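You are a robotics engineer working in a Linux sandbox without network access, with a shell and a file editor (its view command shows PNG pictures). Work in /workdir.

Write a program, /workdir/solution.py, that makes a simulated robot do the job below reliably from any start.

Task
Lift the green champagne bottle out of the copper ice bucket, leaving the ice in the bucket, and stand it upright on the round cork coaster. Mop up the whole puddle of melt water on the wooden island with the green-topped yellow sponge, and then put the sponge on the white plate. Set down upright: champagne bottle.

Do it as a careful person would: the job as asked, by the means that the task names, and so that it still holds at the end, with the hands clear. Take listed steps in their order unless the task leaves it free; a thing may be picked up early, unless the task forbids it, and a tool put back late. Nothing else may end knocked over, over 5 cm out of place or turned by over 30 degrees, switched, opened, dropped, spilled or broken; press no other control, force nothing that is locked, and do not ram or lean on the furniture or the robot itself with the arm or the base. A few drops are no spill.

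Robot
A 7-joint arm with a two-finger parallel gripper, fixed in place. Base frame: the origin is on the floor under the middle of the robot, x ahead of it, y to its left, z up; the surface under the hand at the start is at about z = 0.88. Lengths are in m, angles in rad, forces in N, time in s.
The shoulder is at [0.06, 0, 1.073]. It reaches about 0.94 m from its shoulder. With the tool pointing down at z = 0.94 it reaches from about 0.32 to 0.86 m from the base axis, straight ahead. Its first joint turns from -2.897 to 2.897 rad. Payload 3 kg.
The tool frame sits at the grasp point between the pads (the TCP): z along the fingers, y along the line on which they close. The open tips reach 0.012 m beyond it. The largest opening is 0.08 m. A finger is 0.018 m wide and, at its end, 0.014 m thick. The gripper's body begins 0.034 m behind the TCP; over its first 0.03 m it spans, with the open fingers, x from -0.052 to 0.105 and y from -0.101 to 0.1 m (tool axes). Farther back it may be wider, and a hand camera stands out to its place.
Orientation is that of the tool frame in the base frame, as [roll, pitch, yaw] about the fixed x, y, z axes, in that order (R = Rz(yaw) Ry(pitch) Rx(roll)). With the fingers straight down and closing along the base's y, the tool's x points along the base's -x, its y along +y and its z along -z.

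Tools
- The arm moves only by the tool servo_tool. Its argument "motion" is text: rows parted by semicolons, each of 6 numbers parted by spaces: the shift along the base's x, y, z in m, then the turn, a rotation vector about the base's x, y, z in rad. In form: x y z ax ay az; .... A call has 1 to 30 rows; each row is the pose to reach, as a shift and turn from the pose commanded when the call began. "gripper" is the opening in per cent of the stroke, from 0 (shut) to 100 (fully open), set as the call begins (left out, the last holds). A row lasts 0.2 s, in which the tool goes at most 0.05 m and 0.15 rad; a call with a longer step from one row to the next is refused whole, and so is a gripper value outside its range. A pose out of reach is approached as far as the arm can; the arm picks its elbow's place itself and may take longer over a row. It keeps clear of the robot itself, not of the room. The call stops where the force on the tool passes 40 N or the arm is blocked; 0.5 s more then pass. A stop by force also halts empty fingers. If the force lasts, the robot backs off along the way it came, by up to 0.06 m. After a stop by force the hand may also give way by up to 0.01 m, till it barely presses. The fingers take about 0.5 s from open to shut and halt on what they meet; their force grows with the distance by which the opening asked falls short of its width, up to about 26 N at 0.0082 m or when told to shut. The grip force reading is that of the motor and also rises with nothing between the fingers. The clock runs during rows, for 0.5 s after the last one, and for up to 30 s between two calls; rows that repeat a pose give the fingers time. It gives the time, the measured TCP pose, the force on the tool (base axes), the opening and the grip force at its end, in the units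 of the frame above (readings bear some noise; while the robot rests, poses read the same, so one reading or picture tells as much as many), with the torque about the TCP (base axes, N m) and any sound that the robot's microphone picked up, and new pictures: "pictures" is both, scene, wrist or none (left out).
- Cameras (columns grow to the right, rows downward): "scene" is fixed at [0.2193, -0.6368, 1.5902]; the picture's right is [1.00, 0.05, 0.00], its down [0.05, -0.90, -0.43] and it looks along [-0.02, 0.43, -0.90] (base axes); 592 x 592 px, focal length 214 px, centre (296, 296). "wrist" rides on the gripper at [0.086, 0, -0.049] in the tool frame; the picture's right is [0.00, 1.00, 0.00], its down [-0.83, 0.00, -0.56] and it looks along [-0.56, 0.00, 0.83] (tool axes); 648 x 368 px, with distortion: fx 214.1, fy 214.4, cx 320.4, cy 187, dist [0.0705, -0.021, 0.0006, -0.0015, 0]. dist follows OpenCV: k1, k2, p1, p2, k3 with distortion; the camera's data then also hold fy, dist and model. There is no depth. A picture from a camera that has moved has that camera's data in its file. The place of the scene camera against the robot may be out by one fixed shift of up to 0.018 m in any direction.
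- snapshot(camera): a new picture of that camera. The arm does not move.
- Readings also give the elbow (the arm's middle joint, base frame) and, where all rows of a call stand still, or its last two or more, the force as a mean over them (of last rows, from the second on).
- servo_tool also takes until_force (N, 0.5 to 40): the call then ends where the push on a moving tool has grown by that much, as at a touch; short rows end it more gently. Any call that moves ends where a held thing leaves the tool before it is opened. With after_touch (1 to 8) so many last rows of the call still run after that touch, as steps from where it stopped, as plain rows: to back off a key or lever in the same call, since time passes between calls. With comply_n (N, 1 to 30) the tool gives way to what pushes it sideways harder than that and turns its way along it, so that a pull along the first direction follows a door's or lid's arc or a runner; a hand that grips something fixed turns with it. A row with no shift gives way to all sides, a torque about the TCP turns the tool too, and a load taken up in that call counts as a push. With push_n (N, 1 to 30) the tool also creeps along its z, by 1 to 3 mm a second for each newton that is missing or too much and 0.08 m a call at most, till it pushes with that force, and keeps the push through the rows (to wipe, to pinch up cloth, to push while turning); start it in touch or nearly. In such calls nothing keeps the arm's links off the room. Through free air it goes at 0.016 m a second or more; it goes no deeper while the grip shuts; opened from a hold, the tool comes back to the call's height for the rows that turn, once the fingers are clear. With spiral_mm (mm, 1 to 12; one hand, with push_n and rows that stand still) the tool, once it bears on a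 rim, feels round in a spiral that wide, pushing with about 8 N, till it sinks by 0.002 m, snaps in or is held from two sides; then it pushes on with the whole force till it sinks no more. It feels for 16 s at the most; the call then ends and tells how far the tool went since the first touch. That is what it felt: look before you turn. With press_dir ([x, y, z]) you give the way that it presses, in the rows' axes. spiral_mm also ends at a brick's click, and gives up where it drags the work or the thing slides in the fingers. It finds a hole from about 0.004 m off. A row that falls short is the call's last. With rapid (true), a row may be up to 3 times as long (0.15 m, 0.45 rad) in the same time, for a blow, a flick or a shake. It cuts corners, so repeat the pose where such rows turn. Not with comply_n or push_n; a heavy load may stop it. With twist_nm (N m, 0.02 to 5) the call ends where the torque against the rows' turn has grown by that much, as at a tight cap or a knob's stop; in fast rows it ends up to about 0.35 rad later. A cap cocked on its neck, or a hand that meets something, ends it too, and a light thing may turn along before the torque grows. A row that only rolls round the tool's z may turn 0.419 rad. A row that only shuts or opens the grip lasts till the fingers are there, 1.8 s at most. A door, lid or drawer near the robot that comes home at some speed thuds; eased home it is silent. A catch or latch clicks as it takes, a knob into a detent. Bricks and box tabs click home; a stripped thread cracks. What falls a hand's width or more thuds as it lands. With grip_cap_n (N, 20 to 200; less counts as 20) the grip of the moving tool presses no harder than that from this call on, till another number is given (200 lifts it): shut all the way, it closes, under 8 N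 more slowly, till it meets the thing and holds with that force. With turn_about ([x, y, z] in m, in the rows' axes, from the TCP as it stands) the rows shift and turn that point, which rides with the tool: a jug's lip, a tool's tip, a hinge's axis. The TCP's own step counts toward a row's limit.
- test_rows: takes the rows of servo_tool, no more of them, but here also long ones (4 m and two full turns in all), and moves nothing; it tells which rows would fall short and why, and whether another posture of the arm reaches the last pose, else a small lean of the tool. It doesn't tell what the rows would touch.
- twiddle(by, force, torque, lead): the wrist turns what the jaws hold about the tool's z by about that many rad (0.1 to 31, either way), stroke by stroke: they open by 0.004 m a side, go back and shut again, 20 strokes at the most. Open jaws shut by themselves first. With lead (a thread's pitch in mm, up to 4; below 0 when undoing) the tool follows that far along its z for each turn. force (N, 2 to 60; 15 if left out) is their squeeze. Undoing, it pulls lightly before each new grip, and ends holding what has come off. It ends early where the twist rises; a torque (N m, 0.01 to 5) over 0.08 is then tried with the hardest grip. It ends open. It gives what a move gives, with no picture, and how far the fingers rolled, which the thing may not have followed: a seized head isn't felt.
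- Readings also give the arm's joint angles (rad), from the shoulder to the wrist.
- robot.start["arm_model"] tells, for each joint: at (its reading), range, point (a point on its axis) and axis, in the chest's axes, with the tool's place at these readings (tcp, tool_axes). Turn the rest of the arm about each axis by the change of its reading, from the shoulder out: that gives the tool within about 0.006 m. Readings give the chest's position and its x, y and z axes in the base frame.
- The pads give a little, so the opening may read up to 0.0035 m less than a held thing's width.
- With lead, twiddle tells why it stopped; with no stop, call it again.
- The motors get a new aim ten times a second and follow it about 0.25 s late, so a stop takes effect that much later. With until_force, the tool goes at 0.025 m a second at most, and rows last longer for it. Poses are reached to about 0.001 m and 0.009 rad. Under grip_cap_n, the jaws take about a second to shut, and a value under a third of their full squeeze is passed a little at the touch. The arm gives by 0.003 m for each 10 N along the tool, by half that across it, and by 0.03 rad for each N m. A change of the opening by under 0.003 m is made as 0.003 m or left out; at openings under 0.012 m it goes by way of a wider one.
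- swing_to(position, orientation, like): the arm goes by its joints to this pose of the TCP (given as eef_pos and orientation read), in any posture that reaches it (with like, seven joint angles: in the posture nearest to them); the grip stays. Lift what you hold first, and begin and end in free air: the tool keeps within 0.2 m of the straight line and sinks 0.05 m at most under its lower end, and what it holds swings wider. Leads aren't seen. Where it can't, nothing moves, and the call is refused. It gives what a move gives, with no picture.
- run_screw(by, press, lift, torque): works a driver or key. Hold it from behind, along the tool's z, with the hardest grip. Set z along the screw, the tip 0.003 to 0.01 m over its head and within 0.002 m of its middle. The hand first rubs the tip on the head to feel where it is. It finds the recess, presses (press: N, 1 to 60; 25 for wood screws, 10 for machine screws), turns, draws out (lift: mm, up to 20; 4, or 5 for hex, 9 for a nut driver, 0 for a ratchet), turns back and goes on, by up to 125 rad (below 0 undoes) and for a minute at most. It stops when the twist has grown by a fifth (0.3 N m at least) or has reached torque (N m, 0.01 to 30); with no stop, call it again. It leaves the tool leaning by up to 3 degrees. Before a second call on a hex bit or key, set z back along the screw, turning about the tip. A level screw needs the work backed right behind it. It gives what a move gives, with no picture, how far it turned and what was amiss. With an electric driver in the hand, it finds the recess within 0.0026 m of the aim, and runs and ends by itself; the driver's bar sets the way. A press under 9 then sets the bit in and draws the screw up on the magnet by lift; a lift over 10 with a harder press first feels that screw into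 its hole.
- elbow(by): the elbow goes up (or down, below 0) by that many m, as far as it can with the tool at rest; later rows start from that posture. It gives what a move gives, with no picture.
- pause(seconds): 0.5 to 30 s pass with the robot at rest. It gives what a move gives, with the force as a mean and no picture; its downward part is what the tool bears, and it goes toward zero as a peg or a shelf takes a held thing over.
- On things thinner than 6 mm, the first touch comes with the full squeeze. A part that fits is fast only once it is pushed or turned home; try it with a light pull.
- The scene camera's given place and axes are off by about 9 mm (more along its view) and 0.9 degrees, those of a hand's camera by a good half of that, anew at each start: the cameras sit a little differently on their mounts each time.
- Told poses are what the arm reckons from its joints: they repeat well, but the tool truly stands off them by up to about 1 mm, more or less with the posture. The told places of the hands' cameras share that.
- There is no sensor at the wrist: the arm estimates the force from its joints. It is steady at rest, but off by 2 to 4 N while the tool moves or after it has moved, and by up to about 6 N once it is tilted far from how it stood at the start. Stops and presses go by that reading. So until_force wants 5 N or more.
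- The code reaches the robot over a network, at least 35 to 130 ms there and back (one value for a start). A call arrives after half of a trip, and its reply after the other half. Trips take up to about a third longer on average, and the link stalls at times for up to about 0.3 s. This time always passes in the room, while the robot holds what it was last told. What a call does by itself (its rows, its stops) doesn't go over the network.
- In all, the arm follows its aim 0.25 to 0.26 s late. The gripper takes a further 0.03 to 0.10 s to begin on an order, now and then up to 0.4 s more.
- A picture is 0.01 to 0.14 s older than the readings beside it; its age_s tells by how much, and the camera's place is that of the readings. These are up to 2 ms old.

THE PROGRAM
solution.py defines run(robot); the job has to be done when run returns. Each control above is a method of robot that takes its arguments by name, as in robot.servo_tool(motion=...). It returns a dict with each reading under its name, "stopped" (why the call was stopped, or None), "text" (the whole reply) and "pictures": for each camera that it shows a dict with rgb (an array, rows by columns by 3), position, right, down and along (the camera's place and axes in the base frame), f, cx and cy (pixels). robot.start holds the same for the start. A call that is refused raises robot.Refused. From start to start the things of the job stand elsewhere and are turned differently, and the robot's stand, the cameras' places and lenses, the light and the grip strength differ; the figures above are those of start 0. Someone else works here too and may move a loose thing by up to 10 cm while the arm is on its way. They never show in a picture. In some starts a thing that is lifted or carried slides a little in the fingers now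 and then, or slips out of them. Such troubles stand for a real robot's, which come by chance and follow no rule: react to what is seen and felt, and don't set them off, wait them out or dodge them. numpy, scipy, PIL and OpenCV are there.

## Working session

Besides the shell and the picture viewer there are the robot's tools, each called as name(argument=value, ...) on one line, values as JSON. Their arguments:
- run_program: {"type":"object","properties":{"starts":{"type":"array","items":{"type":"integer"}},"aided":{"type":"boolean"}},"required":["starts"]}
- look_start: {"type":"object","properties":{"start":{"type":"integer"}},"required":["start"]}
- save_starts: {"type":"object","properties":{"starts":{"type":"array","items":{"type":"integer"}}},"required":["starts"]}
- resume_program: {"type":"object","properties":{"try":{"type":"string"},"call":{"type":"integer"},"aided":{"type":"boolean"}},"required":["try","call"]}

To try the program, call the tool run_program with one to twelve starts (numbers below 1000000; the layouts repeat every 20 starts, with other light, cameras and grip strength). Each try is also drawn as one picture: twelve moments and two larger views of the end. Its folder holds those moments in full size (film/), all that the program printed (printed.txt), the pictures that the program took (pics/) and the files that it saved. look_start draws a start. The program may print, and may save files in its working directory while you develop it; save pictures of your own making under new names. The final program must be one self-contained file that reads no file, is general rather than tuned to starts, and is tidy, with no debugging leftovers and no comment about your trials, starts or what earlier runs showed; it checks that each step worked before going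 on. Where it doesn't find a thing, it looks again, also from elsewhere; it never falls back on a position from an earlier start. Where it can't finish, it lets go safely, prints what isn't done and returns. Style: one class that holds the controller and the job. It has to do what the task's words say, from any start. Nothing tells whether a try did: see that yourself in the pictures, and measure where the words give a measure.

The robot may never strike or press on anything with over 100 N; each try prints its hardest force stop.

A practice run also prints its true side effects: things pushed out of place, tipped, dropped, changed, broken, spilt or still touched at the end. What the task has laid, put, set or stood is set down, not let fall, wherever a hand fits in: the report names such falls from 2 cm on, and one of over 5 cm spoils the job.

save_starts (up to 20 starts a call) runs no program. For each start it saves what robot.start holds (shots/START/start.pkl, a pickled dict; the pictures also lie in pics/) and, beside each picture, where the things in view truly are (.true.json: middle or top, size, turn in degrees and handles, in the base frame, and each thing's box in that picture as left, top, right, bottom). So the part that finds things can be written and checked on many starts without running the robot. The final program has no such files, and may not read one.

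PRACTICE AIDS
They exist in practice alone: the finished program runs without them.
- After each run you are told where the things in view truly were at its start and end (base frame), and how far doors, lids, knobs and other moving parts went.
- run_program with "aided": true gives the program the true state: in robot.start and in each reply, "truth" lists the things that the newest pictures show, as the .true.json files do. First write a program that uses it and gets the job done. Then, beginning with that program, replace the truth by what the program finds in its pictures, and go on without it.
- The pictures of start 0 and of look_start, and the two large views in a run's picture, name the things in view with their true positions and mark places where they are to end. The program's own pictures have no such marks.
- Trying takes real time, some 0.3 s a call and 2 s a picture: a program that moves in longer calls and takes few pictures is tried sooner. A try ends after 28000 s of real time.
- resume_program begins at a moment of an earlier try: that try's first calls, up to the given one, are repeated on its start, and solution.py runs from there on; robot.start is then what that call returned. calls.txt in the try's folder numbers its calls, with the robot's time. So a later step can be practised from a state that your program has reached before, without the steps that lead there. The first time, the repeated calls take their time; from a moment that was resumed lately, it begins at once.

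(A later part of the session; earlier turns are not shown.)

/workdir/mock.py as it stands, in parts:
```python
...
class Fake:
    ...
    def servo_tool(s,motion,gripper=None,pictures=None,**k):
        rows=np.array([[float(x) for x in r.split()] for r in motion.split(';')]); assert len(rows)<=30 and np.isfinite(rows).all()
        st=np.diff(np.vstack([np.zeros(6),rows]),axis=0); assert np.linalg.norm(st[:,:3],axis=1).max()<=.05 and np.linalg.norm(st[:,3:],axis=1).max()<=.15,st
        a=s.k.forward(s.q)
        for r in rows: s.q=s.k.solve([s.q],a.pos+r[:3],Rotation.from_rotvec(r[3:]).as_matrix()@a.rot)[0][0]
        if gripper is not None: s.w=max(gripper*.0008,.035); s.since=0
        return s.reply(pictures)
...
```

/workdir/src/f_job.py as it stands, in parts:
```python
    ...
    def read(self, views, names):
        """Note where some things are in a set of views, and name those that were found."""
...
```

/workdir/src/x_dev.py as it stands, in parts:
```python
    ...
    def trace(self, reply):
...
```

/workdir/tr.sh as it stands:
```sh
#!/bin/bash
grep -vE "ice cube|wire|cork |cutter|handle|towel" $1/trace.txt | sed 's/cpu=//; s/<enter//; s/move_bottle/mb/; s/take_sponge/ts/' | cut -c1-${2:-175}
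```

run_program(starts=[300,303,304,305,308,309,313,315,316,317,318])

```text
start 300: the program ran to its end; ended at 275 s after 105 calls; force stops 0; side effects: none; picture: runs/027_start300/film.png
truly, at the start (base frame, m): champagne bottle middle [-0.014, -0.538, 1.12], turned 45.0 degrees; coaster middle [0.095, -0.327, 0.883], turned -130.0 degrees; sponge middle [0.533, -0.352, 0.896]; side plate middle [0.595, -0.728, 0.89], turned -111.0 degrees; champagne flute middle [0.364, -0.202, 1.023], turned 45.0 degrees; champagne flute middle [0.48, -0.23, 1.023], turned 45.0 degrees; foil hood middle [-0.01, -0.541, 1.273], turned 45.0 degrees; right bucket ring handle middle [0.076, -0.461, 1.033], turned to 0.1 degrees (shut 0.0, open 150.0)
truly, at the end (base frame, m): champagne bottle middle [0.081, -0.318, 1.036], turned 47.0 degrees; coaster middle [0.096, -0.328, 0.883], turned -130.0 degrees; sponge middle [0.595, -0.712, 0.902]; side plate middle [0.595, -0.728, 0.89], turned -111.0 degrees; fringed hand towel middle [0.19, -0.675, 0.893], its own corners [[0.146, -0.862, 0.882], [0.143, -0.858, 0.886], [0.142, -0.846, 0.894], [0.143, -0.847, 0.898]], 15% lying open; champagne flute middle [0.48, -0.23, 1.023], turned 45.0 degrees; foil cutter middle [0.288, -0.292, 0.886], turned -155.0 degrees
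truly, parts that move: right bucket ring handle turns from 0 (shut) to 150 (open) degrees: 0.1 at the start, 0.1 to 0.1 on the way, 0.1 at the end; left bucket ring handle turns from 0 (shut) to 150 (open) degrees: -0.1 at the start, -0.1 to -0.1 on the way, -0.1 at the end; foil cutter jaw turns from 0 (shut) to 22 (open) degrees: -0 at the start, -0 to -0 on the way, -0 at the end
All done.

start 303: the program ran to its end; ended at 280 s after 108 calls; force stops 1, the hardest at 79 N; side effects: none; picture: runs/027_start303/film.png
truly, at the start (base frame, m): champagne bottle middle [0.54, 0.37, 1.12], turned -180.0 degrees; coaster middle [0.317, 0.36, 0.883], turned -45.0 degrees; sponge middle [0.035, 0.654, 0.896]; side plate middle [0.014, 0.873, 0.89], turned 16.0 degrees; champagne flute middle [0.035, 0.401, 1.023], turned -180.0 degrees; champagne flute middle [-0.027, 0.502, 1.023], turned -180.0 degrees; foil cutter middle [0.152, 0.41, 0.886], turned -20.0 degrees; foil cutter jaw middle [0.138, 0.384, 0.886], turned to -0.0 degrees (shut 0.0, open 22.0); right bucket ring handle middle [0.422, 0.38, 1.033], turned to 0.1 degrees (shut 0.0, open 150.0)
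truly, at the end (base frame, m): champagne bottle middle [0.303, 0.358, 1.036], turned -177.0 degrees; coaster middle [0.318, 0.36, 0.883], turned -45.0 degrees; sponge middle [0.014, 0.85, 0.903]; side plate middle [0.014, 0.873, 0.89], turned 16.0 degrees; champagne flute middle [-0.027, 0.502, 1.023], turned -180.0 degrees; fringed hand towel middle [0.493, 0.612, 0.893], its own corners [[0.656, 0.713, 0.882], [0.656, 0.708, 0.886], [0.648, 0.699, 0.894], [0.648, 0.7, 0.898]], 15% lying open; foil cutter middle [0.152, 0.41, 0.886], turned -20.0 degrees; champagne flute middle [0.035, 0.401, 1.023], turned -180.0 degrees; foil cutter jaw middle [0.138, 0.384, 0.886], turned to -0.0 degrees (shut 0.0, open 22.0); foil hood middle [0.301, 0.363, 1.189], turned -177.0 degrees; right bucket ring handle middle [0.422, 0.38, 1.033], turned to 0.1 degrees (shut 0.0, open 150.0)
truly, parts that move: foil cutter jaw turns from 0 (shut) to 22 (open) degrees: -0 at the start, -0 to -0 on the way, -0 at the end; right bucket ring handle turns from 0 (shut) to 150 (open) degrees: 0.1 at the start, 0.1 to 0.1 on the way, 0.1 at the end
All done.

start 304: the program ran to its end; ended at 247 s after 104 calls; force stops 0; side effects: none; picture: runs/027_start304/film.png
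truly, at the start (base frame, m): champagne bottle middle [0.679, -0.085, 1.12], turned 135.0 degrees; coaster middle [0.455, 0.057, 0.883], turned -7.0 degrees; sponge middle [0.497, 0.535, 0.896]; side plate middle [0.701, 0.485, 0.89], turned 19.0 degrees; champagne flute middle [0.344, 0.294, 1.023], turned 135.0 degrees; champagne flute middle [0.371, 0.409, 1.023], turned 135.0 degrees; foil cutter jaw middle [0.404, 0.209, 0.886], turned to -0.0 degrees (shut 0.0, open 22.0); foil cutter middle [0.433, 0.218, 0.886], turned -65.0 degrees
truly, at the end (base frame, m): champagne bottle middle [0.456, 0.066, 1.036], turned 140.0 degrees; coaster middle [0.455, 0.057, 0.883], turned -7.0 degrees; sponge middle [0.701, 0.468, 0.902]; side plate middle [0.701, 0.485, 0.89], turned 19.0 degrees; foil cutter middle [0.433, 0.218, 0.886], turned -65.0 degrees; fringed hand towel middle [0.817, 0.119, 0.893], its own corners [[1.003, 0.076, 0.882], [1.0, 0.072, 0.886], [0.987, 0.071, 0.894], [0.989, 0.072, 0.898]], 15% lying open; champagne flute middle [0.371, 0.409, 1.023], turned 135.0 degrees; foil cutter jaw middle [0.404, 0.209, 0.886], turned to -0.0 degrees (shut 0.0, open 22.0); champagne flute middle [0.344, 0.294, 1.023], turned 135.0 degrees; right bucket ring handle middle [0.603, 0.006, 1.033], turned to 0.1 degrees (shut 0.0, open 150.0); copper ice bucket middle [0.683, -0.086, 0.993], turned 131.0 degrees
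truly, parts that move: foil cutter jaw turns from 0 (shut) to 22 (open) degrees: -0 at the start, -0 to -0 on the way, -0 at the end; right bucket ring handle turns from 0 (shut) to 150 (open) degrees: 0.1 at the start, 0.1 to 0.1 on the way, 0.1 at the end; left bucket ring handle turns from 0 (shut) to 150 (open) degrees: -0.1 at the start, -0.1 to -0.1 on the way, -0.1 at the end
All done.

start 305: the program ran to its end; ended at 255 s after 105 calls; force stops 0; side effects: none; picture: runs/027_start305/film.png
truly, at the start (base frame, m): champagne bottle middle [0.64, 0.37, 1.12], turned 180.0 degrees; coaster middle [0.404, 0.35, 0.883], turned 96.0 degrees; sponge middle [0.014, 0.658, 0.896]; side plate middle [0.285, 0.855, 0.89], turned 75.0 degrees; foil hood middle [0.639, 0.375, 1.273], turned 180.0 degrees; right bucket ring handle middle [0.522, 0.38, 1.033], turned to 0.1 degrees (shut 0.0, open 150.0); copper ice bucket middle [0.644, 0.372, 0.993], turned 176.0 degrees; ice cube middle [0.656, 0.432, 0.937], turned 170.0 degrees; champagne flute middle [0.136, 0.401, 1.023], turned 180.0 degrees
truly, at the end (base frame, m): champagne bottle middle [0.403, 0.354, 1.036], turned -179.0 degrees; coaster middle [0.404, 0.35, 0.883], turned 96.0 degrees; sponge middle [0.283, 0.837, 0.902]; side plate middle [0.285, 0.855, 0.89], turned 75.0 degrees; champagne flute middle [0.074, 0.502, 1.023], turned 180.0 degrees; foil cutter middle [0.252, 0.41, 0.886], turned -20.0 degrees; fringed hand towel middle [0.593, 0.611, 0.893], its own corners [[0.756, 0.712, 0.882], [0.756, 0.708, 0.886], [0.748, 0.698, 0.894], [0.749, 0.7, 0.898]], 15% lying open; champagne flute middle [0.136, 0.401, 1.023], turned 180.0 degrees; foil cutter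 jaw middle [0.238, 0.383, 0.886], turned to -0.0 degrees (shut 0.0, open 22.0); right bucket ring handle middle [0.522, 0.38, 1.033], turned to 0.1 degrees (shut 0.0, open 150.0); foil hood middle [0.402, 0.359, 1.189], turned -179.0 degrees
truly, parts that move: right bucket ring handle turns from 0 (shut) to 150 (open) degrees: 0.1 at the start, 0.1 to 0.1 on the way, 0.1 at the end; foil cutter jaw turns from 0 (shut) to 22 (open) degrees: -0 at the start, -0 to -0 on the way, -0 at the end
All done.

start 308: the program ran to its end; ended at 306 s after 134 calls; force stops 0; side effects: none; picture: runs/027_start308/film.png
truly, at the start (base frame, m): champagne bottle middle [0.54, 0.37, 1.12], turned 180.0 degrees; coaster middle [0.317, 0.388, 0.883], turned -156.0 degrees; sponge middle [0.242, 0.659, 0.896]; side plate middle [0.158, 0.875, 0.89], turned -155.0 degrees; foil hood middle [0.539, 0.375, 1.273], turned 180.0 degrees; right bucket ring handle middle [0.422, 0.38, 1.033], turned to 0.1 degrees (shut 0.0, open 150.0); copper ice bucket middle [0.544, 0.372, 0.993], turned 176.0 degrees
truly, at the end (base frame, m): champagne bottle middle [0.32, 0.39, 1.036], turned -171.0 degrees; coaster middle [0.317, 0.388, 0.883], turned -156.0 degrees; sponge middle [0.155, 0.856, 0.902]; side plate middle [0.158, 0.875, 0.89], turned -155.0 degrees; champagne flute middle [-0.026, 0.502, 1.023], turned 180.0 degrees; foil cutter middle [0.152, 0.41, 0.886], turned -20.0 degrees; champagne flute middle [0.036, 0.401, 1.023], turned 180.0 degrees; fringed hand towel middle [0.493, 0.611, 0.893], its own corners [[0.656, 0.712, 0.882], [0.656, 0.708, 0.886], [0.648, 0.698, 0.894], [0.649, 0.7, 0.898]], 15% lying open; foil cutter jaw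 middle [0.138, 0.384, 0.886], turned to -0.0 degrees (shut 0.0, open 22.0)
truly, parts that move: right bucket ring handle turns from 0 (shut) to 150 (open) degrees: 0.1 at the start, 0.1 to 0.1 on the way, 0.1 at the end; left bucket ring handle turns from 0 (shut) to 150 (open) degrees: -0.1 at the start, -0.1 to -0.1 on the way, -0.1 at the end; foil cutter jaw turns from 0 (shut) to 22 (open) degrees: -0 at the start, -0 to -0 on the way, -0 at the end; right island drawer slides from 0 (shut) to 330 (open) mm: 0 at the start, 0 to 0 on the way, 0 at the end; left island drawer slides from 0 (shut) to 330 (open) mm: 0 at the start, 0 to 0 on the way, 0 at the end
All done.

start 309: the program ran to its end; ended at 265 s after 99 calls; force stops 0; side effects: none; picture: runs/027_start309/film.png
truly, at the start (base frame, m): champagne bottle middle [0.42, -0.59, 1.12], turned 90.0 degrees; coaster middle [0.439, -0.309, 0.883], turned -174.0 degrees; sponge middle [0.672, 0.082, 0.896]; side plate middle [0.946, -0.137, 0.89], turned 56.0 degrees; champagne flute middle [0.552, -0.023, 1.023], turned 90.0 degrees; champagne flute middle [0.451, -0.085, 1.023], turned 90.0 degrees
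truly, at the end (base frame, m): champagne bottle middle [0.437, -0.308, 1.036], turned 85.0 degrees; coaster middle [0.439, -0.309, 0.883], turned -174.0 degrees; sponge middle [0.924, -0.13, 0.903]; side plate middle [0.946, -0.137, 0.89], turned 55.0 degrees; champagne flute middle [0.552, -0.023, 1.023], turned 90.0 degrees; champagne flute middle [0.451, -0.085, 1.023], turned 90.0 degrees
truly, parts that move: right bucket ring handle turns from 0 (shut) to 150 (open) degrees: 0.1 at the start, 0.1 to 0.1 on the way, 0.1 at the end; left bucket ring handle turns from 0 (shut) to 150 (open) degrees: -0.1 at the start, -0.1 to -0.1 on the way, -0.1 at the end; foil cutter jaw turns from 0 (shut) to 22 (open) degrees: -0 at the start, -0 to -0 on the way, -0 at the end; right island drawer slides from 0 (shut) to 330 (open) mm: 0 at the start, 0 to 0 on the way, 0 at the end
All done.

start 313: the program ran to its end; ended at 465 s after 147 calls; force stops 0; side effects: none; picture: runs/027_start313/film.png
truly, at the start (base frame, m): champagne bottle middle [0.59, 0.42, 1.12], turned -180.0 degrees; coaster middle [0.313, 0.442, 0.883], turned 86.0 degrees; sponge middle [0.339, 0.771, 0.896]; side plate middle [0.145, 0.908, 0.89], turned 112.0 degrees; champagne flute middle [0.085, 0.451, 1.023], turned -180.0 degrees; champagne flute middle [0.023, 0.552, 1.023], turned -180.0 degrees; foil cutter jaw middle [0.188, 0.434, 0.886], turned to -0.0 degrees (shut 0.0, open 22.0); foil cutter middle [0.202, 0.46, 0.886], turned -20.0 degrees; right bucket ring handle middle [0.472, 0.43, 1.033], turned to 0.1 degrees (shut 0.0, open 150.0)
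truly, at the end (base frame, m): champagne bottle middle [0.313, 0.447, 1.036], turned -179.0 degrees; coaster middle [0.313, 0.442, 0.883], turned 86.0 degrees; sponge middle [0.155, 0.886, 0.904]; side plate middle [0.145, 0.908, 0.89], turned 112.0 degrees; champagne flute middle [0.023, 0.552, 1.023], turned -180.0 degrees; champagne flute middle [0.085, 0.451, 1.023], turned -180.0 degrees; foil cutter middle [0.202, 0.46, 0.886], turned -20.0 degrees; foil hood middle [0.312, 0.452, 1.189], turned -179.0 degrees; foil cutter jaw middle [0.188, 0.434, 0.886], turned to -0.0 degrees (shut 0.0, open 22.0)
truly, parts that move: foil cutter jaw turns from 0 (shut) to 22 (open) degrees: -0 at the start, -0 to -0 on the way, -0 at the end; right bucket ring handle turns from 0 (shut) to 150 (open) degrees: 0.1 at the start, 0.1 to 0.1 on the way, 0.1 at the end; left bucket ring handle turns from 0 (shut) to 150 (open) degrees: -0.1 at the start, -0.1 to -0.1 on the way, -0.1 at the end
Not done: mopping up the puddle

start 315: the program ran to its end; ended at 247 s after 107 calls; force stops 0; side effects: sponge was let fall 4 cm into its place; picture: runs/027_start315/film.png
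truly, at the start (base frame, m): champagne bottle middle [0.679, -0.155, 1.12], turned 135.0 degrees; coaster middle [0.45, -0.028, 0.883], turned -103.0 degrees; sponge middle [0.433, 0.46, 0.896]; side plate middle [0.701, 0.482, 0.89], turned -160.0 degrees; champagne flute middle [0.344, 0.223, 1.023], turned 135.0 degrees; foil hood middle [0.682, -0.151, 1.273], turned 135.0 degrees; right bucket ring handle middle [0.603, -0.065, 1.033], turned to 0.1 degrees (shut 0.0, open 150.0); champagne flute middle [0.371, 0.338, 1.023], turned 135.0 degrees
truly, at the end (base frame, m): champagne bottle middle [0.452, -0.025, 1.036], turned 134.0 degrees; coaster middle [0.45, -0.027, 0.883], turned -103.0 degrees; sponge middle [0.678, 0.482, 0.902]; side plate middle [0.701, 0.482, 0.89], turned -160.0 degrees; champagne flute middle [0.371, 0.338, 1.023], turned 135.0 degrees; fringed hand towel middle [0.817, 0.048, 0.893], its own corners [[1.003, 0.005, 0.882], [1.0, 0.002, 0.886], [0.987, 0.001, 0.894], [0.989, 0.001, 0.898]], 15% lying open; foil cutter middle [0.433, 0.147, 0.886], turned -65.0 degrees; champagne flute middle [0.344, 0.223, 1.023], turned 135.0 degrees; foil cutter jaw middle [0.404, 0.138, 0.886], turned to -0.0 degrees (shut 0.0, open 22.0); right bucket ring handle middle [0.603, -0.065, 1.033], turned to 0.1 degrees (shut 0.0, open 150.0)
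truly, parts that move: right bucket ring handle turns from 0 (shut) to 150 (open) degrees: 0.1 at the start, 0.1 to 0.1 on the way, 0.1 at the end; left bucket ring handle turns from 0 (shut) to 150 (open) degrees: -0.1 at the start, -0.1 to -0.1 on the way, -0.1 at the end; foil cutter jaw turns from 0 (shut) to 22 (open) degrees: -0 at the start, -0 to -0 on the way, -0 at the end
All done.

start 316: the program ran to its end; ended at 274 s after 107 calls; force stops 0; side effects: none; picture: runs/027_start316/film.png
truly, at the start (base frame, m): champagne bottle middle [0.679, -0.155, 1.12], turned 135.0 degrees; coaster middle [0.482, -0.021, 0.883], turned -127.0 degrees; sponge middle [0.389, 0.52, 0.896]; side plate middle [0.723, 0.592, 0.89], turned -50.0 degrees; champagne flute middle [0.371, 0.338, 1.023], turned 135.0 degrees; champagne flute middle [0.344, 0.223, 1.023], turned 135.0 degrees; foil cutter middle [0.433, 0.147, 0.886], turned -65.0 degrees; foil cutter jaw middle [0.404, 0.138, 0.886], turned to -0.0 degrees (shut 0.0, open 22.0)
truly, at the end (base frame, m): champagne bottle middle [0.485, -0.019, 1.036], turned 129.0 degrees; sponge middle [0.714, 0.559, 0.905]; side plate middle [0.723, 0.592, 0.89], turned -50.0 degrees; champagne flute middle [0.371, 0.338, 1.023], turned 135.0 degrees; champagne flute middle [0.344, 0.223, 1.023], turned 135.0 degrees
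truly, parts that move: foil cutter jaw turns from 0 (shut) to 22 (open) degrees: -0 at the start, -0 to -0 on the way, -0 at the end; right bucket ring handle turns from 0 (shut) to 150 (open) degrees: 0.1 at the start, 0.1 to 0.1 on the way, 0.1 at the end
All done.

start 317: the program ran to its end; ended at 341 s after 143 calls; force stops 0; side effects: none; picture: runs/027_start317/film.png
truly, at the start (base frame, m): champagne bottle middle [0.64, 0.42, 1.12], turned -180.0 degrees; coaster middle [0.417, 0.366, 0.883], turned -34.0 degrees; sponge middle [0.368, 0.743, 0.896]; side plate middle [0.154, 0.883, 0.89], turned 48.0 degrees; foil hood middle [0.639, 0.426, 1.273], turned -180.0 degrees; right bucket ring handle middle [0.522, 0.43, 1.033], turned to 0.1 degrees (shut 0.0, open 150.0)
truly, at the end (base frame, m): champagne bottle middle [0.418, 0.368, 1.036], turned 175.0 degrees; coaster middle [0.417, 0.368, 0.883], turned -34.0 degrees; sponge middle [0.141, 0.869, 0.902]; side plate middle [0.154, 0.883, 0.89], turned 48.0 degrees; champagne flute middle [0.073, 0.552, 1.023], turned -180.0 degrees; champagne flute middle [0.135, 0.451, 1.023], turned -180.0 degrees; foil cutter middle [0.252, 0.46, 0.886], turned -20.0 degrees; foil cutter jaw middle [0.238, 0.434, 0.886], turned to -0.0 degrees (shut 0.0, open 22.0)
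truly, parts that move: right bucket ring handle turns from 0 (shut) to 150 (open) degrees: 0.1 at the start, 0.1 to 0.1 on the way, 0.1 at the end; left bucket ring handle turns from 0 (shut) to 150 (open) degrees: -0.1 at the start, -0.1 to -0.1 on the way, -0.1 at the end; foil cutter jaw turns from 0 (shut) to 22 (open) degrees: -0 at the start, -0 to -0 on the way, -0 at the end; right island drawer slides from 0 (shut) to 330 (open) mm: 0 at the start, 0 to 0 on the way, 0 at the end; left island drawer slides from 0 (shut) to 330 (open) mm: 0 at the start, 0 to 0 on the way, 0 at the end
All done.

start 318: the program ran to its end; ended at 271 s after 106 calls; force stops 1, the hardest at 44 N; side effects: none; picture: runs/027_start318/film.png
truly, at the start (base frame, m): champagne bottle middle [0.64, 0.37, 1.12], turned -180.0 degrees; coaster middle [0.412, 0.375, 0.883], turned 108.0 degrees; sponge middle [0.008, 0.735, 0.896]; side plate middle [0.236, 0.885, 0.89], turned -171.0 degrees; champagne flute middle [0.135, 0.401, 1.023], turned -180.0 degrees; foil hood middle [0.639, 0.376, 1.273], turned -180.0 degrees; right bucket ring handle middle [0.522, 0.38, 1.033], turned to 0.1 degrees (shut 0.0, open 150.0); champagne flute middle [0.073, 0.502, 1.023], turned -180.0 degrees
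truly, at the end (base frame, m): champagne bottle middle [0.405, 0.36, 1.036], turned 168.0 degrees; coaster middle [0.412, 0.376, 0.883], turned 108.0 degrees; sponge middle [0.227, 0.857, 0.904]; side plate middle [0.236, 0.885, 0.89], turned -171.0 degrees; champagne flute middle [0.073, 0.502, 1.023], turned -180.0 degrees; champagne flute middle [0.135, 0.401, 1.023], turned -180.0 degrees; fringed hand towel middle [0.593, 0.612, 0.893], its own corners [[0.756, 0.713, 0.882], [0.756, 0.708, 0.886], [0.748, 0.699, 0.894], [0.748, 0.7, 0.898]], 15% lying open
truly, parts that move: right bucket ring handle turns from 0 (shut) to 150 (open) degrees: 0.1 at the start, 0.1 to 0.1 on the way, 0.1 at the end; foil cutter jaw turns from 0 (shut) to 22 (open) degrees: -0 at the start, -0 to -0 on the way, -0 at the end
All done.
```

```bash
cd /workdir; python summ.py 026 027 2>&1 | cut -c1-300; cut -c1-200 mock.out | head -40
```

```text
301 G28.5 362 340 | room (0.027, 28) enter 0.026 | surveys 2 drops ['163', '0'] share 1.0 1.0 1.0 1.0 1.0 1.0 1.0 | All done.
300 G31.7 358 360 353 313 | room (0.007, 99) enter 0.012 | surveys 2 drops ['1066', '0'] share 1.0 1.0 1.0 1.0 1.0 1.0 1.0 | All done.
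303 G33.4 335 353 337 292 284 | room (0.023, 98) enter 0.022 | surveys 2 drops ['1038', '0'] share 1.0 1.0 1.0 1.0 1.0 1.0 1.0 [31]glide:stopped in row 12: the force on the tool passed its limit at [32]set_down:{'stops so far': '1, the hardest at 79 N'} [33]set_down:{'stops so far': '1, the hardest 
304 G41.7 348 343 325 | room (0.034, 22) enter 0.032 | surveys 2 drops ['358', '0'] share 1.0 1.0 1.0 1.0 1.0 1.0 1.0 | All done.
305 G29.0 340 337 325 | room (0.028, 97) enter 0.026 | surveys 2 drops ['778', '0'] share 1.0 1.0 1.0 1.0 1.0 1.0 1.0 | All done.
308 G38.8 334 319 318 | room (0.024, 75) enter 0.024 | surveys 3 drops ['1088', '0'] share 1.0 1.0 1.0 1.0 1.0 1.0 1.0 1.0 1.0 1.0 [93]swing:the arm was blocked (forearm on something outside); the comm [94]look:{'stops so far': 1} [95]swing:the arm was blocked (forearm on something outside); the com
309 G23.1 359 343 320 | room (0.016, 76) enter 0.015 | surveys 2 drops ['628', '0'] share 1.0 1.0 1.0 1.0 1.0 1.0 1.0 | All done.
313 G38.7 356 346 | room (0.015, 60) enter 0.015 | surveys 5 drops ['449'] share 1.0 0.76 1.0 0.68 1.0 0.43 1.0 0.79 1.0 1.0 1.0 1.0 | Not done: mopping up the puddle
315 G35.4 343 337 317 | room (0.033, 64) enter 0.03 | surveys 2 drops ['945', '0'] share 1.0 1.0 1.0 1.0 1.0 1.0 1.0 | All done.
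316 G30.1 354 339 | room (0.021, 97) enter 0.021 | surveys 2 drops ['804', '0'] share 1.0 1.0 0.99 0.98 0.98 0.96 0.99 | All done.
317 G21.1 359 307 278 266 344 325 322 | room (0.024, 135) enter 0.022 | surveys 3 drops ['482', '0'] share 1.0 1.0 1.0 1.0 1.0 1.0 1.0 | All done.
318 G27.3 360 350 319 273 270 | room (0.019, 97) enter 0.018 | surveys 2 drops ['898', '0'] share 1.0 1.0 1.0 1.0 1.0 1.0 1.0 [32]glide:stopped in row 16: the force on the tool passed its limit at [33]set_down:{'stops so far': '1, the hardest at 44 N'} [34]grip:{'stops so far': '1, the hardest at 44
0 False 0.5 n137 30s held=None w=0.08 Not done: mopping up the puddle; putting the sponge on the plate
1 False 0.25 n381 237s held=None w=0.08 Not done: mopping up the puddle; putting the sponge on the plate
2 False 0.5 n167 407s held=None w=0.08 Not done: standing the bottle on the coaster; mopping up the puddle; p
4 False 0.5 n322 114s held=0.5 w=0.038 Not done: mopping up the puddle; putting the sponge on the plate
5 False 0.5 n155 12s held=None w=0.08 Not done: mopping up the puddle; putting the sponge on the plate
3 False 0.5 n166 385s held=None w=0.08 Not done: standing the bottle on the coaster; mopping up the puddle; p
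6 False 0.25 n328 138s held=None w=0.08 Not done: putting the sponge on the plate
8 False 0.5 n438 392s held=None w=0.08 Not done: mopping up the puddle; putting the sponge on the plate
9 False 0.25 n244 504s held=None w=0.08 Not done: mopping up the puddle; putting the sponge on the plate
10 False 0.5 n439 191s held=None w=0.08 Not done: mopping up the puddle; putting the sponge on the plate
7 True 0.5 n255 1231s held=None w=0.08 Not done: mopping up the puddle; putting the sponge on the plate
12 False 0.25 n212 64s held=None w=0.08 Not done: standing the bottle on the coaster; putting the sponge on th
11 False 0.1 n294 140s held=None w=0.08 Not done: putting the sponge on the plate
13 False 0.5 n212 100s held=None w=0.08 Not done: mopping up the puddle; putting the sponge on the plate
```

```bash
cd /workdir && pkill -f mock.py; for s in 303 318 300 317; do echo == $s; ./tr.sh runs/027_start$s 420 | grep -E "<mb|<carry|set_down|leave_b|follow_co|^found (bottle|coaster)|bottle seen" | grep -vE "swing|look<mb" | sed 's/ q=\[[^]]*\]//; s/room=[^ ]*//; s/{.stops so far.*//; s/t=[0-9.]* [0-9]* //' | cut -c1-200 | head -19; done
```

```text
== 303
found bottle [0.54, 0.371, 0.97]
found coaster [0.317, 0.361, 0.886]
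bottle seen [0.53938653 0.36944513 0.97      ]
  [23] glide<mb p=[0.5586 0.3745 1.1946] F=[-5.7 -2.9 -0.7] w=0.0799 g=0.1   
  [24] grip<mb p=[0.5584 0.3748 1.1946] F=[-5.6 -5.4 -0.2] w=0.0335 g=33.4   
  [25] glide<mb p=[0.5199 0.3659 1.2197] F=[-4.1 -3.5 -19.2] w=0.0353 g=33.5   
  [30] glide<set_down p=[0.2977 0.355 1.1429] F=[-3.4 -2.6 -13.7] w=0.0338 g=32.9  stopped in row 3: the force on the tool changed by as much as was asked; the commanded pose now lies on the row's lin
  [31] glide<set_down p=[0.3229 0.3644 1.1332] F=[-3.4 -5.0 -11.0] w=0.0292 g=32.8  stopped in row 12: the force on the tool passed its limit at 79 N (the readings are from after the stop); the comman
  [32] set_down<mb p=[0.3225 0.3642 1.1332] F=[-4.8 -5.4 -7.7] w=0.0284 g=32.6   
  [33] set_down<mb p=[0.3225 0.3642 1.1332] F=[-4.3 -5.3 -1.6] w=0.0284 g=33.1   
  [34] grip<leave_bottle p=[0.3204 0.3632 1.1347] F=[-7.6 -4.4 -1.8] w=0.0799 g=0.1   
  [35] glide<leave_bottle p=[0.2895 0.3534 1.1335] F=[-3.6 -2.2 -4.1] w=0.0799 g=0.1   
  [36] glide<leave_bottle p=[0.2749 0.3493 1.2816] F=[-4.0 -3.6 -2.1] w=0.0799 g=0.1   
found bottle [0.303, 0.359, 0.886]
found coaster [0.317, 0.363, 0.886]
== 318
found bottle [0.639, 0.37, 0.97]
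found coaster [0.412, 0.375, 0.886]
bottle seen [0.64045203 0.36976021 0.97      ]
  [24] glide<mb p=[0.6474 0.3879 1.1939] F=[-5.2 -1.7 0.8] w=0.08 g=0.1   
  [25] grip<mb p=[0.6474 0.3881 1.1935] F=[-5.4 -1.4 0.8] w=0.036 g=27.3   
  [26] glide<mb p=[0.632 0.3507 1.2216] F=[-1.5 2.7 -17.4] w=0.035 g=26.9   
  [31] glide<set_down p=[0.4016 0.3556 1.1589] F=[-1.1 0.9 -9.5] w=0.0319 g=26.9  stopped in row 3: the force on the tool changed by as much as was asked; the commanded pose now lies on the row's line
  [32] glide<set_down p=[0.4194 0.3902 1.1416] F=[-5.1 0.1 -4.7] w=0.0273 g=27.0  stopped in row 16: the force on the tool passed its limit at 44 N (the readings are from after the stop); the commande
  [33] set_down<mb p=[0.4193 0.3899 1.1416] F=[-4.8 0.2 -2.6] w=0.027 g=27.4   
  [34] grip<leave_bottle p=[0.4191 0.3889 1.142] F=[-4.3 -1.8 2.4] w=0.08 g=0.1   
  [35] glide<leave_bottle p=[0.4042 0.3597 1.1433] F=[-2.7 0.8 1.6] w=0.08 g=0.1   
  [36] glide<leave_bottle p=[0.3971 0.3464 1.2815] F=[-1.9 0.2 -0.3] w=0.08 g=0.0   
found bottle [0.404, 0.36, 0.886]
found coaster [0.411, 0.374, 0.886]
== 300
found bottle [-0.013, -0.538, 0.97]
found coaster [0.096, -0.327, 0.886]
bottle seen [-0.01474454 -0.53857378  0.97      ]
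  [22] glide<mb p=[0.0015 -0.5502 1.1943] F=[2.6 1.7 2.6] w=0.0799 g=0.1   
  [23] grip<mb p=[0.0019 -0.5503 1.1944] F=[2.9 1.6 2.7] w=0.0358 g=31.7   
  [24] glide<mb p=[-0.0296 -0.526 1.2209] F=[4.1 1.1 -14.2] w=0.036 g=32.4   
  [29] glide<set_down p=[0.0779 -0.3176 1.1339] F=[5.0 0.4 -8.6] w=0.0353 g=31.9  stopped in row 3: the force on the tool changed by as much as was asked; the commanded pose now lies on the row's line
  [30] glide<set_down p=[0.1015 -0.3314 1.1243] F=[-1.3 5.5 26.1] w=0.0313 g=32.1   
  [31] grip<leave_bottle p=[0.1006 -0.331 1.1242] F=[1.5 2.4 2.0] w=0.0799 g=0.2   
  [32] glide<leave_bottle p=[0.0742 -0.3148 1.118] F=[4.1 0.1 1.1] w=0.0799 g=0.1   
  [33] glide<leave_bottle p=[0.0608 -0.3076 1.2819] F=[2.7 1.5 -0.4] w=0.0799 g=0.1   
found bottle [0.082, -0.319, 0.886]
found coaster [0.096, -0.328, 0.886]
== 317
found bottle [0.64, 0.42, 0.97]
found coaster [0.417, 0.366, 0.886]
bottle seen [0.6413452  0.41867974 0.97      ]
  [22] glide<mb p=[0.6434 0.4386 1.1945] F=[1.7 -3.4 0.5] w=0.0799 g=0.0   
  [23] grip<mb p=[0.643 0.439 1.1946] F=[0.7 -2.1 0.8] w=0.0359 g=21.1   
  [24] glide<mb p=[0.638 0.399 1.2213] F=[2.4 1.2 -16.6] w=0.0307 g=20.9   
  [29] look<follow_coaster p=[0.4134 0.3421 1.1455] F=[2.5 -0.5 -13.4] w=0.0278 g=20.6   
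  [30] glide<set_down p=[0.42 0.3855 1.1457] F=[0.0 -5.8 6.3] w=0.0266 g=20.5   
  [31] grip<leave_bottle p=[0.4196 0.3845 1.1468] F=[2.2 -3.2 0.1] w=0.0799 g=0.0   
  [32] glide<leave_bottle p=[0.4144 0.351 1.1447] F=[1.1 0.3 -0.6] w=0.0799 g=0.1   
  [33] glide<leave_bottle p=[0.4131 0.3367 1.2805] F=[2.0 0.7 -1.0] w=0.0799 g=0.1   
found bottle [0.415, 0.344, 0.886]
found coaster [0.418, 0.365, 0.886]
bottle seen [0.41535363 0.34238958 0.886     ]
  [55] glide<mb p=[0.419 0.3618 1.1114] F=[0.4 -6.1 2.0] w=0.0799 g=0.0   
  [56] grip<mb p=[0.4181 0.3622 1.1111] F=[0.5 -4.5 2.3] w=0.0344 g=21.3   
  [57] glide<mb p=[0.4121 0.3241 1.1367] F=[1.0 0.6 -16.0] w=0.0326 g=20.8   
  [62] look<follow_coaster p=[0.4107 0.3442 1.129] F=[0.7 -0.4 -13.2] w=0.0322 g=21.0   
  [63] glide<set_down p=[0.4233 0.3801 1.119] F=[2.9 -1.3 -16.5] w=0.0322 g=20.5   
```

```bash
cd /workdir && for s in 303 318 300 317 305; do echo == $s; ./tr.sh runs/027_start$s 620 | grep -E "<reach|glide<set_down" | sed 's/ q=\[[^]]*\]//; s/room=[^ ]*//; s/{.stops so far.*//; s/t=[0-9.]* [0-9]* //' | cut -c1-330 | head -6; done
```

```text
== 303
  [26] glide<reach p=[0.5193 0.3659 1.3798] F=[-2.8 -4.6 -16.1] w=0.0353 g=33.1   
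  [27] glide<reach p=[0.2973 0.3544 1.3788] F=[-5.0 -4.1 -20.0] w=0.0346 g=33.0   
  [28] glide<reach p=[0.2967 0.3546 1.1592] F=[-3.6 -3.6 -18.1] w=0.0338 g=33.0   
  [29] glide<reach p=[0.2974 0.3545 1.143] F=[-5.2 -2.8 -13.0] w=0.0338 g=32.6  stopped in row 6: the force on the tool changed by as much as was asked; the commanded pose now lies on the row's line, as far along as the tool got {'stopped in row 6': "the force on the tool changed by as much as was asked; the commanded pose now l
  [30] glide<set_down p=[0.2977 0.355 1.1429] F=[-3.4 -2.6 -13.7] w=0.0338 g=32.9  stopped in row 3: the force on the tool changed by as much as was asked; the commanded pose now lies on the row's line, as far along as the tool got {'stopped in row 3': "the force on the tool changed by as much as was asked; the commanded pose no
  [31] glide<set_down p=[0.3229 0.3644 1.1332] F=[-3.4 -5.0 -11.0] w=0.0292 g=32.8  stopped in row 12: the force on the tool passed its limit at 79 N (the readings are from after the stop); the commanded pose is now the measured one 
== 318
  [27] glide<reach p=[0.632 0.3514 1.3778] F=[-4.2 0.6 -16.7] w=0.0319 g=27.0   
  [28] glide<reach p=[0.4016 0.3547 1.3848] F=[-3.3 1.0 -15.2] w=0.0319 g=27.1   
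  [29] glide<reach p=[0.4017 0.3555 1.1668] F=[-3.0 1.3 -15.3] w=0.0319 g=26.9   
  [30] glide<reach p=[0.4013 0.3552 1.159] F=[-1.2 0.4 -9.4] w=0.0319 g=27.4  stopped in row 5: the force on the tool changed by as much as was asked; the commanded pose now lies on the row's line, as far along as the tool got {'stopped in row 5': "the force on the tool changed by as much as was asked; the commanded pose now lie
  [31] glide<set_down p=[0.4016 0.3556 1.1589] F=[-1.1 0.9 -9.5] w=0.0319 g=26.9  stopped in row 3: the force on the tool changed by as much as was asked; the commanded pose now lies on the row's line, as far along as the tool got {'stopped in row 3': "the force on the tool changed by as much as was asked; the commanded pose now
  [32] glide<set_down p=[0.4194 0.3902 1.1416] F=[-5.1 0.1 -4.7] w=0.0273 g=27.0  stopped in row 16: the force on the tool passed its limit at 44 N (the readings are from after the stop); the commanded pose is now the measured one 
== 300
  [25] glide<reach p=[-0.0306 -0.5255 1.3777] F=[2.6 0.1 -16.7] w=0.0358 g=31.9   
  [26] glide<reach p=[0.0769 -0.3165 1.3771] F=[3.7 -0.5 -13.9] w=0.0355 g=31.6   
  [27] glide<reach p=[0.077 -0.3171 1.1602] F=[4.8 1.5 -13.3] w=0.0353 g=31.7   
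  [28] glide<reach p=[0.078 -0.3174 1.1338] F=[4.7 -0.1 -8.4] w=0.0353 g=32.7  stopped in row 8: the force on the tool changed by as much as was asked; the commanded pose now lies on the row's line, as far along as the tool got {'stopped in row 8': "the force on the tool changed by as much as was asked; the commanded pose now li
  [29] glide<set_down p=[0.0779 -0.3176 1.1339] F=[5.0 0.4 -8.6] w=0.0353 g=31.9  stopped in row 3: the force on the tool changed by as much as was asked; the commanded pose now lies on the row's line, as far along as the tool got {'stopped in row 3': "the force on the tool changed by as much as was asked; the commanded pose now
  [30] glide<set_down p=[0.1015 -0.3314 1.1243] F=[-1.3 5.5 26.1] w=0.0313 g=32.1   
== 317
  [25] glide<reach p=[0.6381 0.3966 1.39] F=[2.1 -0.9 -18.8] w=0.0307 g=20.7   
  [26] glide<reach p=[0.4141 0.3437 1.39] F=[3.5 -0.5 -16.7] w=0.0307 g=21.1   
  [27] glide<reach p=[0.413 0.3436 1.1719] F=[2.0 -1.1 -15.4] w=0.0285 g=21.7   
  [28] glide<reach p=[0.4135 0.342 1.1455] F=[2.5 -0.5 -13.4] w=0.0278 g=21.4   
  [30] glide<set_down p=[0.42 0.3855 1.1457] F=[0.0 -5.8 6.3] w=0.0266 g=20.5   
  [58] glide<reach p=[0.4121 0.3225 1.1639] F=[2.6 -1.4 -17.6] w=0.0326 g=21.0   
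== 305
  [25] glide<reach p=[0.6352 0.3488 1.3787] F=[-1.9 1.6 -18.3] w=0.0337 g=29.2   
  [26] glide<reach p=[0.3987 0.3305 1.379] F=[-0.6 3.8 -18.4] w=0.0337 g=29.4   
  [27] glide<reach p=[0.3986 0.3297 1.1611] F=[-2.4 1.8 -17.9] w=0.0337 g=29.3   
  [28] glide<reach p=[0.3987 0.3305 1.1256] F=[-2.1 1.3 -18.1] w=0.0337 g=29.4   
  [30] glide<set_down p=[0.4061 0.3606 1.114] F=[-0.2 1.8 -18.5] w=0.0326 g=29.5   
```

```bash
cd /workdir && cat > bs.py <<'EOF'
import re,glob,sys,numpy as np
for f in sorted(sum((glob.glob(f'runs/{p}*/trace.txt') for p in sys.argv[1:]),[])):
    T=open(f).read().split('\n'); 
    starts=[i for i,l in enumerate(T) if 'grip<move_bottle' in l]
    for i in starts:
        L=[]
        for k in range(i,len(T)):
            if T[k].startswith('  ['): L.append(T[k])
            if re.search('grip<(set_down|leave)',T[k]): break
        g=lambda l,n:np.array(re.search(n+r'=\[([^]]*)\]',l)[1].split(),float)
        W=[round(float(re.search(r' w=(\S+)',l)[1])*1e4) for l in L[:-1] if 'look<' not in l]
        fb=next((l for l in T[k:] if l.startswith('found bottle [')),None); fc=next((l for l in T[k:] if l.startswith('found coaster [')),None)
        p=g(L[-2],'p'); d=p-g(T[k+1],'p'); d[2]=0; d/=np.linalg.norm(d)
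        s=''
        if fb and fc: b=np.array(eval(fb[13:])); c=np.array(eval(fc[14:])); s=f'foot-tcp {1000*(b-p)@d:.0f} off {1000*(b-c)@d:.0f},{1000*(b-c)@np.cross([0,0,1],d):.0f}'
        print(f[5:17],'G',re.search(r' g=(\S+)',L[0])[1],*W,f'h={p[2]-.886:.3f} Fz={g(L[-2],"F")[2]-g(L[-1],"F")[2]:.0f}',s,'STOP'*sum('passed its' in l for l in L))
EOF
python bs.py 020 022 023 026 027
```

```text
020_start110 G 44.2 341 341 341 341 341 341 341 344 329 329 h=0.227 Fz=2  
020_start112 G 27.3 343 338 338 336 336 336 326 326 326 326 h=0.227 Fz=-1  
020_start114 G 38.8 358 340 340 335 335 335 335 333 h=0.232 Fz=2  
020_start115 G 27.6 343 341 341 341 341 341 326 326 326 h=0.229 Fz=-4  
020_start116 G 40.2 359 343 343 343 343 343 343 343 343 h=0.228 Fz=-0  
020_start117 G 29.1 363 342 342 342 342 342 330 330 330 330 h=0.228 Fz=2  
020_start118 G 38.4 355 344 344 344 342 342 342 342 342 342 h=0.228 Fz=2  
020_start119 G 35.2 357 343 343 343 343 343 343 343 343 h=0.228 Fz=1  
022_start110 G 43.7 338 338 338 338 338 338 341 325 325 325 h=0.228 Fz=2  
023_start201 G 31.7 361 341 341 341 341 341 341 341 341 341 h=0.228 Fz=2 foot-tcp -9 off 5,-0 
023_start202 G 23.8 350 337 337 337 337 337 326 326 326 h=0.229 Fz=-1  
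023_start206 G 34.9 357 342 342 342 342 342 342 342 342 342 h=0.228 Fz=1 foot-tcp -9 off 1,-6 
023_start207 G 23.8 358 341 341 341 317 317 314 312 h=0.236 Fz=-1 foot-tcp -19 off 2,2 
023_start211 G 43.6 350 353 353 350 350 350 350 350 350 350 h=0.226 Fz=3 foot-tcp -11 off 3,1 
023_start212 G 39.0 336 333 333 333 333 333 322 322 322 322 h=0.228 Fz=-3  
023_start214 G 38.0 355 363 292 285 281 281 281 281 281 281 278 h=0.262 Fz=0 foot-tcp -104 off -128,-327 
023_start214 G 37.8 355 340 340 340 340 340 340 340 340 340 h=0.227 Fz=-3  
023_start219 G 38.9 347 340 340 340 340 340 340 340 340 338 332 h=0.226 Fz=3 foot-tcp -9 off 5,2 
026_start301 G 28.5 362 340 340 340 340 340 340 340 340 340 h=0.229 Fz=2 foot-tcp -10 off 4,0 
027_start300 G 31.7 358 360 358 355 353 353 353 313 h=0.238 Fz=24 foot-tcp -23 off -17,0 
027_start303 G 33.4 335 353 353 346 338 338 338 292 284 284 h=0.247 Fz=0 foot-tcp -20 off -15,1 STOP
027_start304 G 41.7 348 343 343 343 343 343 325 325 325 h=0.228 Fz=-2  
027_start305 G 29.0 340 337 337 337 337 337 326 326 326 326 h=0.228 Fz=-1  
027_start308 G 38.8 334 319 318 318 318 318 318 318 318 318 318 318 318 h=0.230 Fz=-0  
027_start309 G 23.1 359 343 343 343 335 324 321 h=0.240 Fz=11  
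027_start313 G 38.7 356 346 346 346 346 346 346 346 346 h=0.228 Fz=2  
027_start315 G 35.4 343 338 338 317 317 317 317 317 317 317 317 317 317 h=0.231 Fz=5  
027_start316 G 30.1 355 339 339 339 339 339 339 339 339 h=0.229 Fz=1  
027_start317 G 21.1 359 307 307 307 285 278 266 h=0.260 Fz=6 foot-tcp -42 off -21,-0 
027_start317 G 21.3 344 326 326 322 322 322 322 322 322 322 322 322 h=0.229 Fz=1  
027_start318 G 27.3 360 350 319 319 319 319 319 273 270 h=0.256 Fz=-5 foot-tcp -34 off -16,-0 STOP
```

```bash
cd /workdir && cat > solution.py <<'EOF'
import numpy as np
from scipy.spatial.transform import Rotation
def run(robot):
    def show(r):
        R=Rotation.from_euler("xyz", r["orientation"]).as_matrix(); T={t["name"]:t for t in r.get("truth",[])}
        s=""
        for n in ("champagne bottle","foil hood"):
            if n in T: s+=f" {np.round((np.array(T[n]['centre'])-r['eef_pos'])@R*1000).astype(int)} tilt {T[n].get('tilt')}"
        print(r["eef_pos"][2], r["ft_force"][2], r["gripper_width"], r["grasp_force"], r["stopped"] or "", r.get("heard",""), s)
    show(robot.servo_tool(motion="0 0 0 0 0 0",pictures="wrist"))
    for k in range(9):
        show(robot.servo_tool(motion="0 0 0.005 0 0 0;0 0 0.01 0 0 0",pictures="wrist"))
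EOF
```

```text
(no output)
```

resume_program(try="027_start318", call=26, aided=true)

```text
start 318: the program ran to its end; ended at 56 s after 10 calls; force stops 0; side effects: champagne is still touched; picture: runs/028_start318/film.png
truly, at the start (base frame, m): champagne bottle middle [0.64, 0.37, 1.12], turned -180.0 degrees; coaster middle [0.412, 0.375, 0.883], turned 108.0 degrees; sponge middle [0.008, 0.735, 0.896]; side plate middle [0.236, 0.885, 0.89], turned -171.0 degrees; champagne flute middle [0.135, 0.401, 1.023], turned -180.0 degrees; foil hood middle [0.639, 0.376, 1.273], turned -180.0 degrees; right bucket ring handle middle [0.522, 0.38, 1.033], turned to 0.1 degrees (shut 0.0, open 150.0); champagne flute middle [0.073, 0.502, 1.023], turned -180.0 degrees
truly, at the end (base frame, m): champagne bottle middle [0.632, 0.349, 1.211], turned 173.0 degrees; coaster middle [0.412, 0.375, 0.883], turned 108.0 degrees; sponge middle [0.008, 0.735, 0.896]; side plate middle [0.236, 0.885, 0.89], turned -171.0 degrees; foil hood middle [0.63, 0.351, 1.364], turned 173.0 degrees; right bucket ring handle middle [0.522, 0.38, 1.033], turned to 0.1 degrees (shut 0.0, open 150.0); copper ice bucket middle [0.643, 0.372, 0.993], turned 176.0 degrees; ice cube middle [0.708, 0.378, 0.948], turned -154.0 degrees
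truly, parts that move: right bucket ring handle turns from 0 (shut) to 150 (open) degrees: 0.1 at the start, 0.1 to 0.1 on the way, 0.1 at the end
1.2207 -18.1 0.0347 26.1    [-98   0 -19] tilt 1 [53 -2  8] tilt 1
1.2312 -16.9 0.0347 27.8    [-98   0 -19] tilt 1 [52 -2  7] tilt 1
1.2404 -16.9 0.0347 27.2    [-99   1 -19] tilt 1 [52 -2  8] tilt 1
1.251 -16.5 0.0347 26.4    [-98   0 -19] tilt 1 [52 -2  8] tilt 1
1.2608 -15.6 0.0347 26.7    [-98   0 -20] tilt 1 [53 -3  7] tilt 1
1.2709 -16.0 0.0347 26.8    [-98   0 -19] tilt 1 [53 -2  8] tilt 1
1.282 -15.4 0.0347 27.1    [-98   0 -20] tilt 1 [52 -2  8] tilt 1
1.2917 -16.0 0.0347 27.1    [-99   0 -20] tilt 1 [52 -2  8] tilt 1
1.3018 -16.4 0.0347 27.5    [-99   0 -20] tilt 1 [52 -2  8] tilt 1
1.3114 -16.1 0.0347 26.9    [-98   0 -20] tilt 1 [52 -2  8] tilt 1
```

```bash
cd /workdir && cat > lift_test.py <<'EOF'
import numpy as np
from scipy.spatial.transform import Rotation
def run(robot):
    def show(r):
        R=Rotation.from_euler("xyz", r["orientation"]).as_matrix(); T={t["name"]:t for t in r.get("truth",[])}
        s=""
        if "champagne bottle" in T: s+=f" z{T['champagne bottle']['centre'][2]} tilt {T['champagne bottle'].get('tilt')}"
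        for n in ("champagne bottle","foil hood"):
            if n in T: s+=f" {np.round((np.array(T[n]['centre'])-r['eef_pos'])@R*1000).astype(int)}"
        print(r["eef_pos"][2], np.round(np.array(r["ft_force"])@R).astype(int), r["gripper_width"], r["grasp_force"], r["stopped"] or "", r.get("heard",""), s)
        return R
    R=show(robot.servo_tool(motion="0 0 0 0 0 0",pictures="wrist"))
    f=R[:,2]*[1,1,0]
    move=np.r_[-0.0409*f+[0,0,0.0277],0.16*np.cross(f,[0,0,1])]
    for k in range(8):
        show(robot.servo_tool(motion=";".join(" ".join(map(str,move*s/16)) for s in (1,2)),pictures="wrist"))
EOF
cp lift_test.py solution.py
```

```text
(no output)
```

resume_program(try="027_start318", call=25, aided=true)

```text
start 318: the program ran to its end; ended at 51 s after 9 calls; force stops 0; side effects: champagne is still touched; picture: runs/029_start318/film.png
truly, at the start (base frame, m): champagne bottle middle [0.64, 0.37, 1.12], turned -180.0 degrees; coaster middle [0.412, 0.375, 0.883], turned 108.0 degrees; sponge middle [0.008, 0.735, 0.896]; side plate middle [0.236, 0.885, 0.89], turned -171.0 degrees; champagne flute middle [0.135, 0.401, 1.023], turned -180.0 degrees; foil hood middle [0.639, 0.376, 1.273], turned -180.0 degrees; right bucket ring handle middle [0.522, 0.38, 1.033], turned to 0.1 degrees (shut 0.0, open 150.0); champagne flute middle [0.073, 0.502, 1.023], turned -180.0 degrees
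truly, at the end (base frame, m): champagne bottle middle [0.63, 0.346, 1.123], turned -175.0 degrees; coaster middle [0.412, 0.375, 0.883], turned 108.0 degrees; sponge middle [0.008, 0.735, 0.896]; side plate middle [0.236, 0.885, 0.89], turned -171.0 degrees; foil hood middle [0.623, 0.336, 1.275], turned -175.0 degrees; right bucket ring handle middle [0.522, 0.38, 1.033], turned to 0.1 degrees (shut 0.0, open 150.0); copper ice bucket middle [0.643, 0.372, 0.993], turned 176.0 degrees; fringed hand towel middle [0.593, 0.612, 0.893], its own corners [[0.756, 0.713, 0.882], [0.756, 0.708, 0.886], [0.748, 0.699, 0.894], [0.748, 0.7, 0.898]], 15% lying open
truly, parts that move: right bucket ring handle turns from 0 (shut) to 150 (open) degrees: 0.1 at the start, 0.1 to 0.1 on the way, 0.1 at the end; wire cage loop turns from 0 (shut) to 1080 (open) degrees: 0 at the start, 0 to 0 on the way, 0 at the end
1.1938 [ 0 -2 -1] 0.036 27.2    z1.12 tilt 0 [-74   0 -13] [79 -4 -9]
1.1944 [-7 -2  0] 0.036 26.6    z1.12 tilt 1 [-74   0 -13] [79 -3 -9]
1.1979 [-13  -3  -2] 0.0353 25.2    z1.122 tilt 3 [-75   0 -13] [ 78  -3 -11]
1.2071 [ 2 -2  0] 0.0363 26.9    z1.12 tilt 0 [-86   1 -14] [66 -3  1]
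1.2074 [ 0 -2  1] 0.0363 27.1    z1.12 tilt 1 [-86   2 -14] [66 -3  0]
1.2083 [-9 -3  1] 0.036 27.0    z1.121 tilt 2 [-86   1 -14] [66 -3  1]
1.2127 [-10  -3   0] 0.0338 27.1    z1.121 tilt 3 [-90   0 -17] [62 -3 -3]
1.2156 [-10  -2   1] 0.0322 26.6    z1.122 tilt 5 [-92   1 -19] [61 -4 -6]
1.2176 [-15  -3  -2] 0.0313 26.9    z1.123 tilt 6 [-92   0 -21] [59 -3 -8]
```

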